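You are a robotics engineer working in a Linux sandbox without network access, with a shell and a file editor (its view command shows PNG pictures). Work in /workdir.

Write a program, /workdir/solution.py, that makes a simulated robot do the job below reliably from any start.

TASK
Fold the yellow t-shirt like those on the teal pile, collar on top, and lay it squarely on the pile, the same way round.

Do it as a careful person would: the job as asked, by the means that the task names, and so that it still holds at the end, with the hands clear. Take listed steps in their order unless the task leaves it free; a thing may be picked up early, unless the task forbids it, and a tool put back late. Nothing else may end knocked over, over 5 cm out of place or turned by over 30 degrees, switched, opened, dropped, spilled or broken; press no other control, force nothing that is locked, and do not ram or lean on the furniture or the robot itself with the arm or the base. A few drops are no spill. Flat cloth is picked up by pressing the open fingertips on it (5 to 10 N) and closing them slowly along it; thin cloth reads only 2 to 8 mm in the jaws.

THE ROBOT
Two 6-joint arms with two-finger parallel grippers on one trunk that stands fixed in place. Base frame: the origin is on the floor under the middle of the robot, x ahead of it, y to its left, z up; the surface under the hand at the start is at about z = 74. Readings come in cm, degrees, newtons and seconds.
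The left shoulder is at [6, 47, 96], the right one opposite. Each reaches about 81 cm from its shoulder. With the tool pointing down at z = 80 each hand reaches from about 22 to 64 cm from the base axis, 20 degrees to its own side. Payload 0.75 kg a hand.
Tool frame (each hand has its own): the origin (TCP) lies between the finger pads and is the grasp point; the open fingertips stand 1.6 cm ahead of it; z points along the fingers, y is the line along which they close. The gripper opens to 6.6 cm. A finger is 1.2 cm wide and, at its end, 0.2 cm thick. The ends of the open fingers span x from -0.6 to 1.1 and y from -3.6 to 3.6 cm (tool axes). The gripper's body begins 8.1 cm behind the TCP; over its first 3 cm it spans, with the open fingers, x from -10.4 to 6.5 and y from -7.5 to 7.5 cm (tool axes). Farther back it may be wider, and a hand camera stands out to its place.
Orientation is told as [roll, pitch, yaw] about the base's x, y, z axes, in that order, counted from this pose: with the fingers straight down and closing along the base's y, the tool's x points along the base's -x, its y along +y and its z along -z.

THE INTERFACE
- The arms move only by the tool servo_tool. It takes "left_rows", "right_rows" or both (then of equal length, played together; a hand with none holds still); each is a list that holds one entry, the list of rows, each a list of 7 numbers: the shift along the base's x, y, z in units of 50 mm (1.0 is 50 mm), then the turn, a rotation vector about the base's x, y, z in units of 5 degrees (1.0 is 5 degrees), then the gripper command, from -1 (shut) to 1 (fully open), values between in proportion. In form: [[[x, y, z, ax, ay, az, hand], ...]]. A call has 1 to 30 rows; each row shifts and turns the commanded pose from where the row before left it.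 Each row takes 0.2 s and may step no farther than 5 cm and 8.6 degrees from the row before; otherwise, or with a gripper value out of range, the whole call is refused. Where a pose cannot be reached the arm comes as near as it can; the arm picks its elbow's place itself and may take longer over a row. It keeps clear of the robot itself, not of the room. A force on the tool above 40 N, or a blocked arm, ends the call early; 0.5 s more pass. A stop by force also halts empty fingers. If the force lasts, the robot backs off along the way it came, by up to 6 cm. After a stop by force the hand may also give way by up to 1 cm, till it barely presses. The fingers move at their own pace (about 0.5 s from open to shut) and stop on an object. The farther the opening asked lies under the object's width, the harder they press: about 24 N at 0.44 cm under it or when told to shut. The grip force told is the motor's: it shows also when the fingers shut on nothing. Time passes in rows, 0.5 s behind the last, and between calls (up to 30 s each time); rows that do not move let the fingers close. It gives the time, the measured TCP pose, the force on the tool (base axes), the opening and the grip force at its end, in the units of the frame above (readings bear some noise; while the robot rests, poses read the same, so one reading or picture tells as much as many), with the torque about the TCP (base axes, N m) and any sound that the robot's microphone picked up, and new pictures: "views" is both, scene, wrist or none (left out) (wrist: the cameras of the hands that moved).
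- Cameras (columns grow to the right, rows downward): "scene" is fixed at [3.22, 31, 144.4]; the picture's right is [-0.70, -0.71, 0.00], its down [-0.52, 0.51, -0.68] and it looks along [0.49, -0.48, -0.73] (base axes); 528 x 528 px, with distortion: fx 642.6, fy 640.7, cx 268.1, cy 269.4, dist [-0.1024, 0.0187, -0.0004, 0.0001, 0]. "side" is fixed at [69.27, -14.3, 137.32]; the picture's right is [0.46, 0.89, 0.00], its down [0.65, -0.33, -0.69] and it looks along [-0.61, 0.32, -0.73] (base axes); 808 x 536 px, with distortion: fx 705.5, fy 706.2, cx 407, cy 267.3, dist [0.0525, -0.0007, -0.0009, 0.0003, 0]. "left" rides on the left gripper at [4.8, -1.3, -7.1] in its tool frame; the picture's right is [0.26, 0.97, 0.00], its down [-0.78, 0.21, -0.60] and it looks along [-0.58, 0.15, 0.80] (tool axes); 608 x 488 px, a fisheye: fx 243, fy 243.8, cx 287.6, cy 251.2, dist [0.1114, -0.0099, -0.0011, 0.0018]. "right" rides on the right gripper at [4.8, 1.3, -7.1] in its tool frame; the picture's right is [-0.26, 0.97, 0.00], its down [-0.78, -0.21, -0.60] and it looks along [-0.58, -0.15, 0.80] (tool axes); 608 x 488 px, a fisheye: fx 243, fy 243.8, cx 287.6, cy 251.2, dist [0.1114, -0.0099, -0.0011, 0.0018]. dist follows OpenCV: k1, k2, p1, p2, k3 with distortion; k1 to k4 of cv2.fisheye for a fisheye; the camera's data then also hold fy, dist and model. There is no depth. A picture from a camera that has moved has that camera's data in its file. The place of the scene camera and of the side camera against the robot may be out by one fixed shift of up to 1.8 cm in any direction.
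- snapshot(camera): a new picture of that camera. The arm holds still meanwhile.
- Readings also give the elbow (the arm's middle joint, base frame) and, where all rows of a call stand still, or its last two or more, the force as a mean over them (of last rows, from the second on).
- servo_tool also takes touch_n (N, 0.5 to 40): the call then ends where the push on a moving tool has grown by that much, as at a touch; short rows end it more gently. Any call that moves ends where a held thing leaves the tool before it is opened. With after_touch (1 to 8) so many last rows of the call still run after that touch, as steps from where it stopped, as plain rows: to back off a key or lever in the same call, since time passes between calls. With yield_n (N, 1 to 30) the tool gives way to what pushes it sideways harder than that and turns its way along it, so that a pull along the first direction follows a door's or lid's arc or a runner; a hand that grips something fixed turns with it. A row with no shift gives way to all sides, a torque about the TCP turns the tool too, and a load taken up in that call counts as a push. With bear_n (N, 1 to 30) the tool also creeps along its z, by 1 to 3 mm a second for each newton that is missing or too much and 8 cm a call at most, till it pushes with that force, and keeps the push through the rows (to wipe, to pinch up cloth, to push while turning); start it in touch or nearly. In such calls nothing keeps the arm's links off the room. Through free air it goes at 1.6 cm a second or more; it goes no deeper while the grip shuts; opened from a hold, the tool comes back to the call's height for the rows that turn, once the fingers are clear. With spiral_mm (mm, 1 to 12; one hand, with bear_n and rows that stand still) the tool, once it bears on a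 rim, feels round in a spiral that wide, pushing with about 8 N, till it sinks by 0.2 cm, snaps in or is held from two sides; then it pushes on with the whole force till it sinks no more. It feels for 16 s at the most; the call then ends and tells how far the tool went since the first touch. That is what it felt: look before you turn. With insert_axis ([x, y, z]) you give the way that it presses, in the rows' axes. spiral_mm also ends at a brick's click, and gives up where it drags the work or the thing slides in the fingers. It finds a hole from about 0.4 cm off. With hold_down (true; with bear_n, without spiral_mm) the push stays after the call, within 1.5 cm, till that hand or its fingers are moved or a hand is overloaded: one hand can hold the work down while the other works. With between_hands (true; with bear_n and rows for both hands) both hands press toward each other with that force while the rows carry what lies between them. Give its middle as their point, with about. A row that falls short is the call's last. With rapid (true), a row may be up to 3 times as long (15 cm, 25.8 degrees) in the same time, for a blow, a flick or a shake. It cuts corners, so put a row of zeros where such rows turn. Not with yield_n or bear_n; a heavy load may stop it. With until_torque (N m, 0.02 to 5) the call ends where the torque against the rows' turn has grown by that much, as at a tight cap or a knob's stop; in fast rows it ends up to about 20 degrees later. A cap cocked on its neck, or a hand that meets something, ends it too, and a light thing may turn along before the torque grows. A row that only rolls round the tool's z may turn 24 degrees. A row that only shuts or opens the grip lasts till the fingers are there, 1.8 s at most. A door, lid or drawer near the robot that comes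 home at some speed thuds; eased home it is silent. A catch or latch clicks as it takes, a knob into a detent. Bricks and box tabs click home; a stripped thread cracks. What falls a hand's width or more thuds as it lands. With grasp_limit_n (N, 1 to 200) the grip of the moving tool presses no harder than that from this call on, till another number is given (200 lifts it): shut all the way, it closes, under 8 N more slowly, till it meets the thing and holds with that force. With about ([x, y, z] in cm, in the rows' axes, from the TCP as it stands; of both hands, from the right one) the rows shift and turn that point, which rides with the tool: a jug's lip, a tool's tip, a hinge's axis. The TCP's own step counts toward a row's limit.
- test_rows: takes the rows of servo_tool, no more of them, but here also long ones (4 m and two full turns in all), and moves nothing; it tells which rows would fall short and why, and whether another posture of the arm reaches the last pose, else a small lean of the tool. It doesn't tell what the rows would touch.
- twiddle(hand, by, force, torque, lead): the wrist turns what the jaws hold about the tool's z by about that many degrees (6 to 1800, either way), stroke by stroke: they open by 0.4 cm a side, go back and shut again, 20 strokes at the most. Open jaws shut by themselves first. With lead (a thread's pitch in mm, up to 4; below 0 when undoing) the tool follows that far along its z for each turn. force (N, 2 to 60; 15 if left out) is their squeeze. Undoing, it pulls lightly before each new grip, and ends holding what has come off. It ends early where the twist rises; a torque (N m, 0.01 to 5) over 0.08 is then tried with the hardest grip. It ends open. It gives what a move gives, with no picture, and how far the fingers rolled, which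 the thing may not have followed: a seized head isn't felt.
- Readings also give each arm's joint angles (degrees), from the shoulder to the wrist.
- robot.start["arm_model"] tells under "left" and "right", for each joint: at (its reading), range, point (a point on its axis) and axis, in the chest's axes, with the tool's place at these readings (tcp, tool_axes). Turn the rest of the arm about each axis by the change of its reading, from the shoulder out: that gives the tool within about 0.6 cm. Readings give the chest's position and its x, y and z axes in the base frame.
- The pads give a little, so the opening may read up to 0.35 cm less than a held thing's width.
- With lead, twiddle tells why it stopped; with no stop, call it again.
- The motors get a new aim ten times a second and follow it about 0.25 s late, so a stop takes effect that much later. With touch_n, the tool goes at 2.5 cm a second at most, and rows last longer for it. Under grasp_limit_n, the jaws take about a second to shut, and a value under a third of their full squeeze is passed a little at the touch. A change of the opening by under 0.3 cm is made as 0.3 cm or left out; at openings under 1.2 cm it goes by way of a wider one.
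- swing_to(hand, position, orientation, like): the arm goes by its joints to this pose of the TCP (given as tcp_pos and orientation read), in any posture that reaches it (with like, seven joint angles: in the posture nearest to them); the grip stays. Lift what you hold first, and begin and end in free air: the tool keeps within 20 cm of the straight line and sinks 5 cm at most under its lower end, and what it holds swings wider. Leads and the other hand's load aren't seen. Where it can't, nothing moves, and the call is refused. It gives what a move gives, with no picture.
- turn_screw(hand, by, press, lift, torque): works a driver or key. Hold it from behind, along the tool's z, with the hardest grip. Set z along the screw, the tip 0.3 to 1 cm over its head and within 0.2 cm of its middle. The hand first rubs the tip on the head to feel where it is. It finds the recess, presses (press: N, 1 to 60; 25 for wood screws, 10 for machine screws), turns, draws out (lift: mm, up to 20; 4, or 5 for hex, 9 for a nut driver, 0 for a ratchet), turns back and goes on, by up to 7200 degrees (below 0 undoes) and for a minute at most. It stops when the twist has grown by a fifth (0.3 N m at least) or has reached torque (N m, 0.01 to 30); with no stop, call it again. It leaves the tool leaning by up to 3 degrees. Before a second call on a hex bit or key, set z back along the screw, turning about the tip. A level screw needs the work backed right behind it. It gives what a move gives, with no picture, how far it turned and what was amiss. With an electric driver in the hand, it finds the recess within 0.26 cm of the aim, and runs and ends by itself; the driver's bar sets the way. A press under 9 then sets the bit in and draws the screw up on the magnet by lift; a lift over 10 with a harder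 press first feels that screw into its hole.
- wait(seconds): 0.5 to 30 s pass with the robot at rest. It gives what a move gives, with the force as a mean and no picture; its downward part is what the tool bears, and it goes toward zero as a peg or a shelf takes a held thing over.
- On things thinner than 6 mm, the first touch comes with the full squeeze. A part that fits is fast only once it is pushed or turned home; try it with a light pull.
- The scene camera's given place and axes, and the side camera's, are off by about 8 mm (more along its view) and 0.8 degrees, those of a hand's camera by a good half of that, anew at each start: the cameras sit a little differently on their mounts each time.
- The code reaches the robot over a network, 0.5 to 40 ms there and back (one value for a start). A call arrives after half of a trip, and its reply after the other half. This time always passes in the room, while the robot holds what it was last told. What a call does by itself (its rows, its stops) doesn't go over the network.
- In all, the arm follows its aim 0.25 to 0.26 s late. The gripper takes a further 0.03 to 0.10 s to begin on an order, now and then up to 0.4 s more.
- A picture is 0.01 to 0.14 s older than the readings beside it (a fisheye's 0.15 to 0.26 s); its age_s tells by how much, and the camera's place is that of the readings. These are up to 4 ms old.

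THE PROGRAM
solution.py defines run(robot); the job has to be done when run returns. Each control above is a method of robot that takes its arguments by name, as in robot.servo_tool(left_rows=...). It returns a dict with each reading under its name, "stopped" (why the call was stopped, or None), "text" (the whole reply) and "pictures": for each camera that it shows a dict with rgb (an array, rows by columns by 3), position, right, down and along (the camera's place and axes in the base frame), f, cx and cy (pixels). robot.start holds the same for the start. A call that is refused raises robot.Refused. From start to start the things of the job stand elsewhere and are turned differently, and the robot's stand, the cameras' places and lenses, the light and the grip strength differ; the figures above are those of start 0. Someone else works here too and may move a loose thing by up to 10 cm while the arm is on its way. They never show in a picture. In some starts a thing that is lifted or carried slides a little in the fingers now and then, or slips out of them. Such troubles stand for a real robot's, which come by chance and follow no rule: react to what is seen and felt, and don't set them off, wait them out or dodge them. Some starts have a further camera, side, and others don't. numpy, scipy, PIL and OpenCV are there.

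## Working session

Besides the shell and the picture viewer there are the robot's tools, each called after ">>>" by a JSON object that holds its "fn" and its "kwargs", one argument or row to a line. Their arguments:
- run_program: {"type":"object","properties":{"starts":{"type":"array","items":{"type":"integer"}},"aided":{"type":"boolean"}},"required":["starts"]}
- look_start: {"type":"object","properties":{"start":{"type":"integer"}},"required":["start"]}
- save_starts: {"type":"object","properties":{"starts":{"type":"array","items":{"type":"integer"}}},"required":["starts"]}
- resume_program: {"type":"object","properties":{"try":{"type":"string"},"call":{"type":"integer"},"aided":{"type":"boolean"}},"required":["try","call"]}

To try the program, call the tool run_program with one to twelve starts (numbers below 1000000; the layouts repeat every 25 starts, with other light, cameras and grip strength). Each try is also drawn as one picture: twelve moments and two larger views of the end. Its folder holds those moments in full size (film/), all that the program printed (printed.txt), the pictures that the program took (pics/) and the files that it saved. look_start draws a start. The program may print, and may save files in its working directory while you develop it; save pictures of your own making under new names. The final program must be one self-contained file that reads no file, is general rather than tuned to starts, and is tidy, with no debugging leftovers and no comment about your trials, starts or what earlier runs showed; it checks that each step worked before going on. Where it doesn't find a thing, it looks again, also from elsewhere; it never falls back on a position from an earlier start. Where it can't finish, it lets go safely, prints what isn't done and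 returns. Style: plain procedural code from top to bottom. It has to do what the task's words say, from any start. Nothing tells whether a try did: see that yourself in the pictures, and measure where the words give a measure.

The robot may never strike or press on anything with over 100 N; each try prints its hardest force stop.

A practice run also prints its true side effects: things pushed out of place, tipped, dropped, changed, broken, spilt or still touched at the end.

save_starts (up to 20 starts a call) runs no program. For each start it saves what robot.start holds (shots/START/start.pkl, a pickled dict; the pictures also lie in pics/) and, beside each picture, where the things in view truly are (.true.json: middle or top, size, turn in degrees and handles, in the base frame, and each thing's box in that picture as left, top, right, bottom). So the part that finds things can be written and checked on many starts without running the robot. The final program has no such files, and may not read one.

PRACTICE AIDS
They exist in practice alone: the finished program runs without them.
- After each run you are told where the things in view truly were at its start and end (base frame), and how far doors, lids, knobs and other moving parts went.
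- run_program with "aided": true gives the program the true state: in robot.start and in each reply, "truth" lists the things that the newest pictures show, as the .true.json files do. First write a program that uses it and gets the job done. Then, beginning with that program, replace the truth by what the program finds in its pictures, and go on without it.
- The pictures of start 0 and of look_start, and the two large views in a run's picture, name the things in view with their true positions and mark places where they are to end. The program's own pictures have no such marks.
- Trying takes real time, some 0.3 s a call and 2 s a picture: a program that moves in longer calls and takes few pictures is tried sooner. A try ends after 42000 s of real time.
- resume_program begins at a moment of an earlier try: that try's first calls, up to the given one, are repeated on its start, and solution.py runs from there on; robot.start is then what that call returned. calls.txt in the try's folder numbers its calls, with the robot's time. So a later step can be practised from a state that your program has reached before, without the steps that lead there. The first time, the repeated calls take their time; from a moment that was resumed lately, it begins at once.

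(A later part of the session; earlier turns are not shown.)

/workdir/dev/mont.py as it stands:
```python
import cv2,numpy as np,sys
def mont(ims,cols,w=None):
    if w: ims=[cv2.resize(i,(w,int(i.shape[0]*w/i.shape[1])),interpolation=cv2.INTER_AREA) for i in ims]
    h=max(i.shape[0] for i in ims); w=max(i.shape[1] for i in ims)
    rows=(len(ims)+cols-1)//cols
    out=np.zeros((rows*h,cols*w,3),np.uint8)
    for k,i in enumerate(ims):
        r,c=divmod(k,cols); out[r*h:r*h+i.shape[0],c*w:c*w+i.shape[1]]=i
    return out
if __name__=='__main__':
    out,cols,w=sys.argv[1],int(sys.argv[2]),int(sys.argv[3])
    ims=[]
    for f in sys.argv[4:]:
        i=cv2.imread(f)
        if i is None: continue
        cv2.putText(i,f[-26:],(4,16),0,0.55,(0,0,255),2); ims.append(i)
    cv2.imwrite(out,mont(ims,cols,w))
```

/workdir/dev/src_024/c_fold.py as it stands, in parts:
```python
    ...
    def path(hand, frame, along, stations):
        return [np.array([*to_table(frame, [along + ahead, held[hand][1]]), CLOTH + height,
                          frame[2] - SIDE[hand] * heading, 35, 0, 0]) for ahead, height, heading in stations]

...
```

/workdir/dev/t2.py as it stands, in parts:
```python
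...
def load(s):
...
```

```bash
cd /workdir/runs && python3 - <<'E'
import cv2,numpy as np,sys,pickle
sys.path.insert(0,'../dev')
from mont import mont
ims=[]
for n in ('top1_1','top1_2','top2_1'):
  for s in (4,21,18,1,19):
    i=cv2.imread(f'024_start{s}/{n}.png'); 
    f=pickle.load(open(f'024_start{s}/{n}.pkl','rb'))['shirt']['frame']
    y0=18 if n=='top2_1' else 34
    c=int((y0-f[1])*12); r=int((70-f[0])*12)
    i=i[r-200:r+30,max(c-150,0):c+160].copy(); cv2.putText(i,f'{s}:{n}',(4,16),0,.6,(0,0,255),2); ims.append(i)
cv2.imwrite('/tmp/a.png',mont(ims,5))
E
sed -n '/SAVED top0_2/,/SAVED top2_1/p' 024_start19/log.txt | grep -vE "^#[0-9]+ .* (95|97)\. " | cut -c1-150 | sed -E 's/t=[0-9.]+ real=[0-9]+ //; s/ +/ /g' | head -64
```

```text
SAVED top0_2 call 46
#48 r [ 52.6 -18.2 89. -28.2 0. 0. 6.6] d=[-0.4 -0.6 -0.7] F=[-8.8, -4.9, -2.1] o=6.6 g=0.1 
#48 l [ 23.7 -12.7 89. 46.6 -27.5 0. 6.6] d=[-0.3 0.4 -0.3] F=[-2.9, 7.0, 0.1] o=6.58 g=0.1 
#51 r [ 52.3 -18.4 76.2 -28.2 0. 0. 3.6] d=[-0.2 -0.3 0.1] F=[0.7, 0.7, 1.6] o=3.61 g=0.0 
#51 l [ 23.5 -12.1 76.2 46.6 -26. 0. 3.9] d=[-0.3 0.5 0.3] F=[1.1, -1.8, 1.8] o=3.98 g=0.1 
#52 r [ 52.3 -18.4 74.4 -28.2 0. 0. 3.6] d=[ 0.2 0.1 -0. ] F=[-7.0, -4.3, 2.5] o=3.61 g=0.0 
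#52 l [ 23.5 -12.1 74.4 46.6 -26. 0. 3.9] d=[-0.1 -0.4 0.5] F=[-3.5, 9.4, 6.6] o=3.98 g=0.7 
#53 r [ 52.3 -18.4 74.4 -28.2 0. 0. 3.6] d=[ 0.5 0.3 -0.2] F=[-6.4, -3.4, 10.7] o=3.59 g=0.1 bear
#53 l [ 23.5 -12.1 74.4 46.6 -26. 0. 3.9] d=[-0. -0.7 0.3] F=[-3.2, 7.9, 8.8] o=3.89 g=0.0 bear
#54 r [ 52.3 -18.4 74.4 -28.2 0. 0. 3.6] d=[ 1.6 1.7 -0.1] F=[-8.7, -6.6, 9.2] o=0.46 g=6.5 bear
#54 l [ 23.5 -12.1 74.4 46.6 -26. 0. 3.9] d=[-0. 0.2 0.3] F=[4.8, -11.3, 9.5] o=0.35 g=6.4 bear
#55 r [ 53.5 -16.6 77.5 -28.2 0. 0. 0. ] d=[-1.1 -0.2 -1.8] F=[1.6, -0.1, -3.7] o=0.46 g=6.6 
#55 l [ 23.6 -11.9 77.5 46.6 -26. 0. 0. ] d=[-0.4 1.4 -1.6] F=[1.6, -4.1, -3.1] o=0.32 g=6.6 
HELD {'right': (0.46, [53.5, -16.6]), 'left': (0.32, [23.6, -11.1])}
#56 r [51.6 3.4 80.1 36.3 15. 0. 0. ] d=[ 0.4 -0.3 0.2] F=[-7.5, -7.8, 1.6] o=0.44 g=5.7 
#56 l [ 23.1 -3.9 77.6 0. -20. 0. 0. ] d=[0. 0.2 0.5] F=[-4.9, 10.4, 0.3] o=0.32 g=6.0 
#57 r [51.5 4.9 75.8 36.3 15. 0. 0. ] d=[-0.2 -0.1 -0.3] F=[-6.9, -7.1, 2.6] o=0.44 g=5.9 
#57 l [ 23.1 -3.3 75.7 0. -20. 0. 0. ] d=[ 0.1 -0.4 0.4] F=[1.0, -2.9, 2.2] o=0.32 g=5.7 
#58 r [51.3 7.4 87. 36.3 15. 0. 2.6] d=[ 0. 0.1 -0.8] F=[-1.4, -0.3, -3.0] o=2.65 g=0.0 
#58 l [ 23. -2.3 87. 0. -20. 0. 2.6] d=[ 0. -0.1 -0.8] F=[-0.9, 1.1, -3.4] o=2.65 g=0.1 
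FIT top1_1 [20.32 2.35 4.65] {-1: array([9.68, 9.68, 8.96])} 1.3
SAVED top1_1 call 65
SLIDE [20.32 2.35 4.65] [20.69 -3.8 0.65]
#67 l [ 29.7 -2.4 87. -85. 8.5 0. 0. ] d=[-0. 0.4 -0.3] F=[-3.8, 6.8, -1.2] o=0.0 g=25.0 
#67 r [59.6 0. 87. 25. 44. 0. 0. ] d=[-0.4 0.1 -1.1] F=[-5.2, -5.6, 1.4] o=0.0 g=25.3 
#68 l [ 29.6 -2.2 76.2 -85. 8.5 0. 0. ] d=[-0.2 0. -0.3] F=[1.7, -1.5, 1.8] o=0.0 g=24.9 
#68 r [59.5 -0.1 76.2 25. 44. 0. 0. ] d=[-0.1 -0. 0.2] F=[-1.7, -0.5, 2.8] o=0.0 g=24.7 
#69 l [ 29.6 -2.2 74.4 -85. 8.5 0. 0. ] d=[-0. -0. 0.5] F=[-2.1, 3.3, 5.9] o=0.0 g=25.5 
#69 r [59.5 -0.1 74.4 25. 44. 0. 0. ] d=[ 0.2 -0. 0.8] F=[-6.1, -6.4, 6.1] o=0.0 g=25.0 
#70 l [ 29.6 -2.2 74.4 -85. 8.5 0. 0. ] d=[-0. -0.1 0.5] F=[-1.7, 4.3, 6.9] o=0.0 g=25.1 bear
#70 r [59.5 -0.1 74.4 25. 44. 0. 0. ] d=[0.2 0. 0.7] F=[-6.2, -6.0, 6.6] o=0.0 g=24.8 bear
#71 l [ 29.6 -2.2 74.4 -85. 8.5 0. 0. ] d=[ 0.7 -7.4 0.5] F=[-4.0, 11.2, 6.8] o=0.0 g=25.1 bear
#71 r [59.5 -0.1 74.4 25. 44. 0. 0. ] d=[ 0.3 -7.9 0.7] F=[3.1, 6.7, 5.6] o=0.0 g=24.9 bear
#72 l [ 30.4 -9.6 87. -85. 8.5 0. 0. ] d=[-0.3 0.5 -2. ] F=[0.1, 1.1, -3.3] o=0.0 g=25.1 
#72 r [59.8 -8. 87. 25. 44. 0. 0. ] d=[-0.3 -1.2 -1.2] F=[-0.2, -0.5, -3.7] o=0.0 g=25.0 
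FIT top1_2 [20.9 -4.1 1.72] {-1: array([10.35, 9.65, 9.42])} 1.3
SAVED top1_2 call 79
#81 l [51.1 20.2 89. 34. 20. 0. 6.6] d=[-0.1 0.1 -0.1] F=[-4.9, 5.5, -0.8] o=6.6 g=0.1 
#81 r [ 23.5 11.9 89. -45. -25. 0. 6.6] d=[-0. -0.3 -0.6] F=[-3.8, -9.1, 1.0] o=6.6 g=0.0 
#84 l [50.7 20.3 76.2 34. 20. 0. 3.6] d=[-0. 0. -0.] F=[0.7, -0.3, 1.8] o=3.61 g=0.0 
#84 r [ 23.4 11.4 76.2 -45. -25. 0. 4.2] d=[-0.4 -0.1 0.1] F=[1.8, 1.8, 1.5] o=4.21 g=0.1 
#85 l [50.7 20.3 74.4 34. 20. 0. 3.6] d=[0.2 0.1 0.4] F=[1.1, -1.0, 8.9] o=3.56 g=0.0 
#85 r [ 23.4 11.4 74.4 -45. -25. 0. 4.2] d=[-0.1 0.2 -0. ] F=[-3.9, -7.4, 3.1] o=4.21 g=0.4 
#86 l [50.7 20.3 74.4 34. 20. 0. 3.6] d=[0.1 0.1 0.4] F=[0.2, -0.4, 9.4] o=3.56 g=0.2 bear
#86 r [ 23.4 11.4 74.4 -45. -25. 0. 4.2] d=[-0. 0.6 -0.2] F=[-4.1, -7.9, 8.7] o=4.23 g=0.9 bear
#87 l [50.7 20.3 74.4 34. 20. 0. 3.6] d=[ 1.1 -1.2 0.4] F=[-5.8, 6.1, 8.9] o=0.48 g=2.9 bear
#87 r [ 23.4 11.4 74.4 -45. -25. 0. 4.2] d=[-0.2 -0.3 -0.1] F=[3.4, 9.6, 9.1] o=0.18 g=31.5 bear
#88 l [52.1 19.1 77.5 34. 20. 0. 0. ] d=[-0.4 -0.2 -1.1] F=[-0.7, 1.2, -2.8] o=0.32 g=31.7 
#88 r [ 23.4 11.1 77.5 -45. -25. 0. 0. ] d=[-0.1 -1.2 -1.5] F=[-0.9, -0.9, -2.5] o=0.18 g=32.1 
HELD {'left': (0.32, [52.1, 18.6]), 'right': (0.18, [23.4, 10.3])}
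#89 l [ 52.2 -1.5 80.8 -30.5 15. 0. 0. ] d=[0.4 0.1 0.4] F=[-6.8, 7.8, 1.2] o=0.32 g=31.5 
#89 r [ 23.6 3.1 77.6 0. -20. 0. 0. ] d=[0.2 0. 0.8] F=[0.0, 1.2, 1.4] o=0.18 g=31.5 
#90 l [ 52.3 -2.9 76.5 -30.5 15. 0. 0. ] d=[ 0. 0.1 -0.1] F=[1.7, -1.8, 3.3] o=0.32 g=32.0 
#90 r [ 23.6 2.6 75.7 0. -20. 0. 0. ] d=[ 0.2 -0. 0.1] F=[2.8, 0.8, 1.1] o=0.18 g=32.0 
#91 l [ 52.3 -5.4 87. -30.5 15. 0. 2.6] d=[-0.2 -0. -1. ] F=[4.0, -5.4, -2.4] o=2.6 g=0.1 
#91 r [ 23.7 1.6 87. 0. -20. 0. 2.6] d=[-0.1 0.1 -0.5] F=[-0.2, -0.7, -2.6] o=2.65 g=0.0 
FIT top2_1 [20.63 -2.65 0.11] {-1: array([10.73, 10.03, 8.47]), 1: array([ 9.64, 10. , 9.69])} 1.3
SAVED top2_1 call 98
```

View /tmp/a.png

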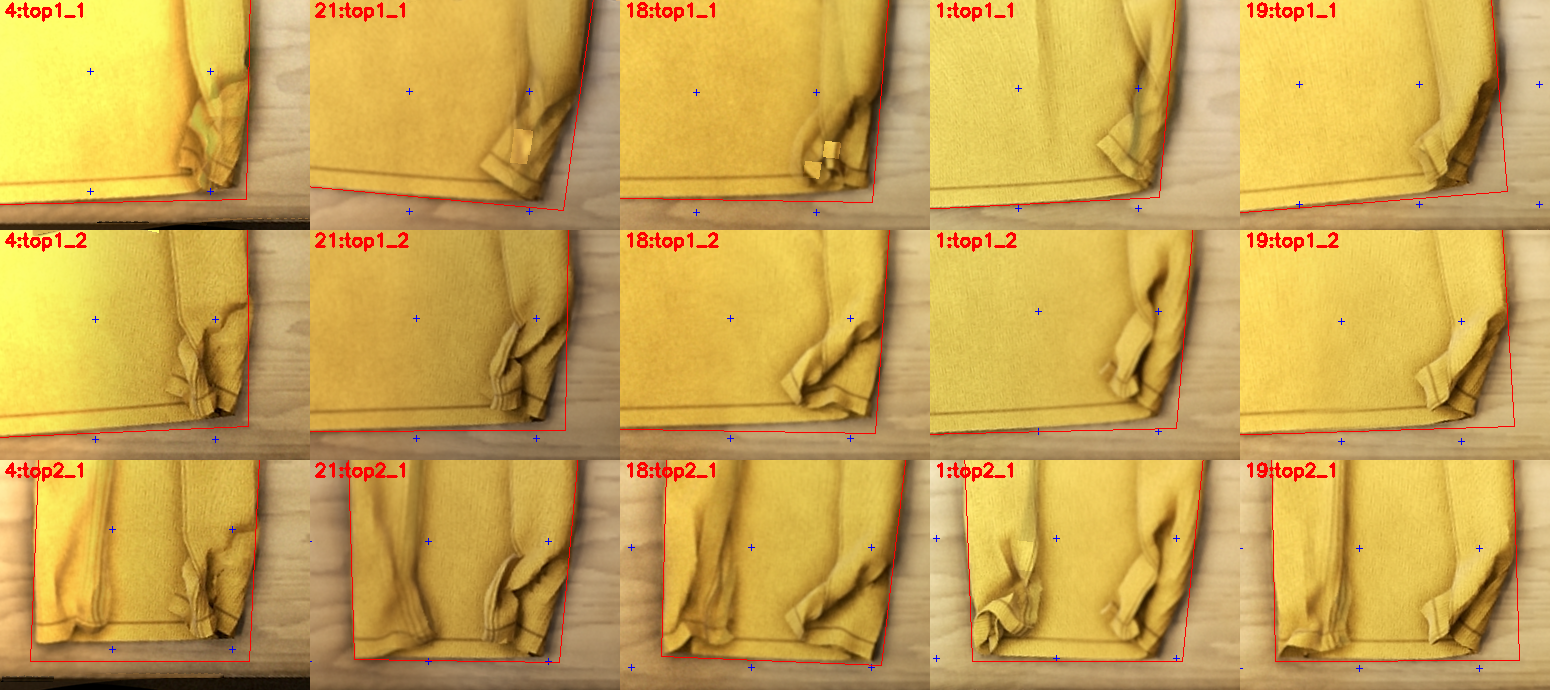

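```bash
cd /workdir
python3 -c "
import pickle,numpy as np
r=pickle.load(open('runs/026_start21/met.pkl','rb'))['rig']
print(r['right']['range'], r['right']['points'], r['right']['at'])
print(r['now']['text'])
"; grep -h "TEXT" runs/02[3-6]_*/log.txt | sed -E 's/[0-9.]+/N/g' | cut -c1-220 | sort | uniq -c | sort -rn | head; grep -hE "^calib|^FIT" runs/024_*/log.txt | awk '{print $2, $NF}' | tr '\n' ';'
```

```text
[[-175.  175.]
 [-104.   70.]
 [   2.  178.]
 [-175.  175.]
 [-105.  126.]
 [-175.  175.]] [[  6.   -46.99  91.2 ]
 [  6.   -46.99  96.  ]
 [ 15.63 -34.45 122.18]
 [ 27.77 -18.63 123.68]
 [ 33.84 -10.72 124.42]
 [ 33.74 -10.84 113.95]] [5.249e+01 1.989e+01 6.583e+01 2.000e-02 9.512e+01 5.243e+01]
time: 236.7
left_tcp_pos: [35.84, 22.74, 96.48]
left_orientation: [-1.0, 1.2, 0.9]
left_ft_force: [0.9, -0.8, -0.3]
left_wrist_torque: [0.13, 0.08, -0.04]
left_opening: 6.6
left_grip_force: 0.0
left_joint angles: [38.3, 7.5, 0.0, 99.0, 1.6, 73.8, 38.7]
left_elbow: [13.7, 40.9, 125.01]
right_tcp_pos: [40.8, -26.72, 99.55]
right_orientation: [-2.8, 4.0, -143.6]
right_ft_force: [-5.1, -2.4, -1.0]
right_wrist_torque: [-0.06, 0.1, 0.0]
right_opening: 6.55
right_grip_force: 0.1
right_joint angles: [28.6, 6.9, 0.0, 93.8, 3.4, 75.6, 171.3]
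right_elbow: [14.42, -42.4, 125.09]
right joints allow a turn about the tool's z of: [0.0, -340.0]
chest position: [0.0, 0.01, 96.0]
chest axes: [[1.0, 0.0, 0.0], [0.0, 1.0, 0.0], [0.0, 0.0, 1.0]]
      2    TEXT N N None right hand out of reach, approached as far as the arm can: row N (row N: the arm would meet the robot's body; short by N cm and N degrees)
      1    TEXT N N stopped in row N (right hand): the held thing left the tool; the commanded pose is now the measured one stopped in row N (right hand): the held thing left the tool; the commanded pose is now the measured one
[19.32 1.0856435952461385;top0_1 0.7;top0_2 0.9;top1_1 2.4;top1_2 1.7;top2_1 2.1;[19.57 0.8991373702347547;top0_1 0.7;top0_2 0.9;top1_1 1.2;top1_2 1.6;[22.25 0.871332597057781;top0_1 0.6;top0_2 1.1;top1_1 1.7;top1_2 1.9;top2_1 1.9;[20.46 0.9964059179295361;top0_1 0.6;top0_2 1.0;top1_1 1.3;top1_2 1.3;top2_1 1.3;[20. 0.8813935658856022;top0_1 0.8;top1_1 1.5;top1_2 1.8;top2_1 2.4;[20.97 0.9296913257077508;top0_1 0.7;top1_1 1.7;top1_2 1.9;top2_1 2.2;[18.85 0.9597908781036777;top0_1 0.7;[19.37 0.9108989573087797;top0_1 0.7;top1_1 1.6;top1_2 1.9;top2_1 2.3;
```

```bash
cd /workdir && grep -B7 -A5 "held thing left" runs/02[3-6]_*/log.txt | cut -c1-190 | sed -E 's/real=[0-9]+ //; s/ +/ /g; s/runs.//; s/.log.txt//'; grep -A3 "robot's body" runs/02[3-6]_*/log.txt | cut -c1-260 | sed -E 's/real=[0-9]+ //; s/ +/ /g; s/runs.//; s/.log.txt//'; grep -l "held thing left" runs/*/log.txt
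```

```text
023_start21-#122 t=147.2 r [ 36. -23. 95. 0. 0. 0. 6.6] d=[-0.2 -0.1 -0.1] F=[-4.7, -3.9, -0.7] o=6.37 g=0.1 
023_start21-#123 t=148.3 l [ 30. 30. 100. 0. 0. 0. 6.6] d=[ 0.1 -0.2 0.2] F=[4.2, -2.6, 1.3] o=6.55 g=0.3 
023_start21-#124 t=150.8 r [46.3 4.4 89. 51.5 20. 0. 6.6] d=[-0.3 -0.1 -0.7] F=[-6.5, -8.5, -1.3] o=6.37 g=0.0 
023_start21-#126 t=152.2 r [45.8 2.7 76.8 51.5 16.5 0. 3.6] d=[-0.1 -0.1 0.2] F=[1.9, 2.9, 1.5] o=3.61 g=0.0 
023_start21-#127 t=153.1 r [45.8 2.7 75. 51.5 16.5 0. 3.6] d=[0.3 0.2 0.5] F=[-6.7, -7.7, 5.3] o=3.61 g=0.0 
023_start21-#128 t=154.6 r [45.8 2.7 75. 51.5 16.5 0. 3.6] d=[0.5 0.4 0.4] F=[-4.8, -5.7, 6.7] o=3.61 g=0.0 bear
023_start21-#129 t=156.7 r [45.8 2.7 75. 51.5 16.5 0. 3.6] d=[0.6 0.6 0.2] F=[3.7, 4.3, 4.3] o=1.15 g=0.1 bear
023_start21: TEXT 129 7 stopped in row 4 (right hand): the held thing left the tool; the commanded pose is now the measured one stopped in row 4 (right hand): the held thing l
023_start21-#130 t=158.2 r [46.1 3.2 78.1 51.5 16.5 0. 0. ] d=[-0.2 -0.1 0.2] F=[-1.9, -2.6, -2.9] o=0.18 g=24.9 
023_start21-HELD {'right': (0.18, [46.1, 3.0])}
023_start21-COURSE [ 31.95 -6.51 -19.22] [ 58.12 -15.63 -19.22] [ 58.12 -15.63 -128.36] [ 41.36 -36.8 -128.36] [ 41.36 -36.8 -133.36]
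023_start21-#131 t=160.7 r [ 48. -12.1 77.5 -7.2 0. 0. 0. ] d=[-0.1 0.2 0.1] F=[8.5, 6.3, -1.4] o=0.16 g=24.9 
023_start21-#132 t=164.1 r [ 74.2 -21.2 77.5 -7.2 0. 0. 0. ] d=[0. 0.2 0.5] F=[-6.6, -1.8, 3.0] o=0.16 g=24.6 
023_start19: TEXT 50 1 None right hand out of reach, approached as far as the arm can: row 1 (row 1: the arm would meet the robot's body; short by 0.4 cm and 0.0 degrees)
023_start19: TEXT 51 1 None right hand out of reach, approached as far as the arm can: row 1 (row 1: the arm would meet the robot's body; short by 1.7 cm and 1.0 degrees)
023_start19-#51 t=59.7 r [24.5 12.9 74.4 85. 23. 0. 0. ] d=[-0.1 0.2 1.6] F=[0.6, -0.2, 6.0] o=0.0 g=25.1 
023_start19-#51 t=59.7 l [ 53. 22.2 74.4 -25. 0. 0. 0. ] d=[0.1 0. 0.2] F=[-5.2, 3.3, 2.3] o=0.0 g=24.7 
023_start19-#52 t=61.2 r [24.5 12.9 74.4 85. 23. 0. 0. ] d=[-0.1 0.2 1.6] F=[1.3, -3.2, 6.9] o=0.0 g=24.8 bear
runs/009_start20/log.txt
runs/021_start9/log.txt
runs/023_start21/log.txt
```

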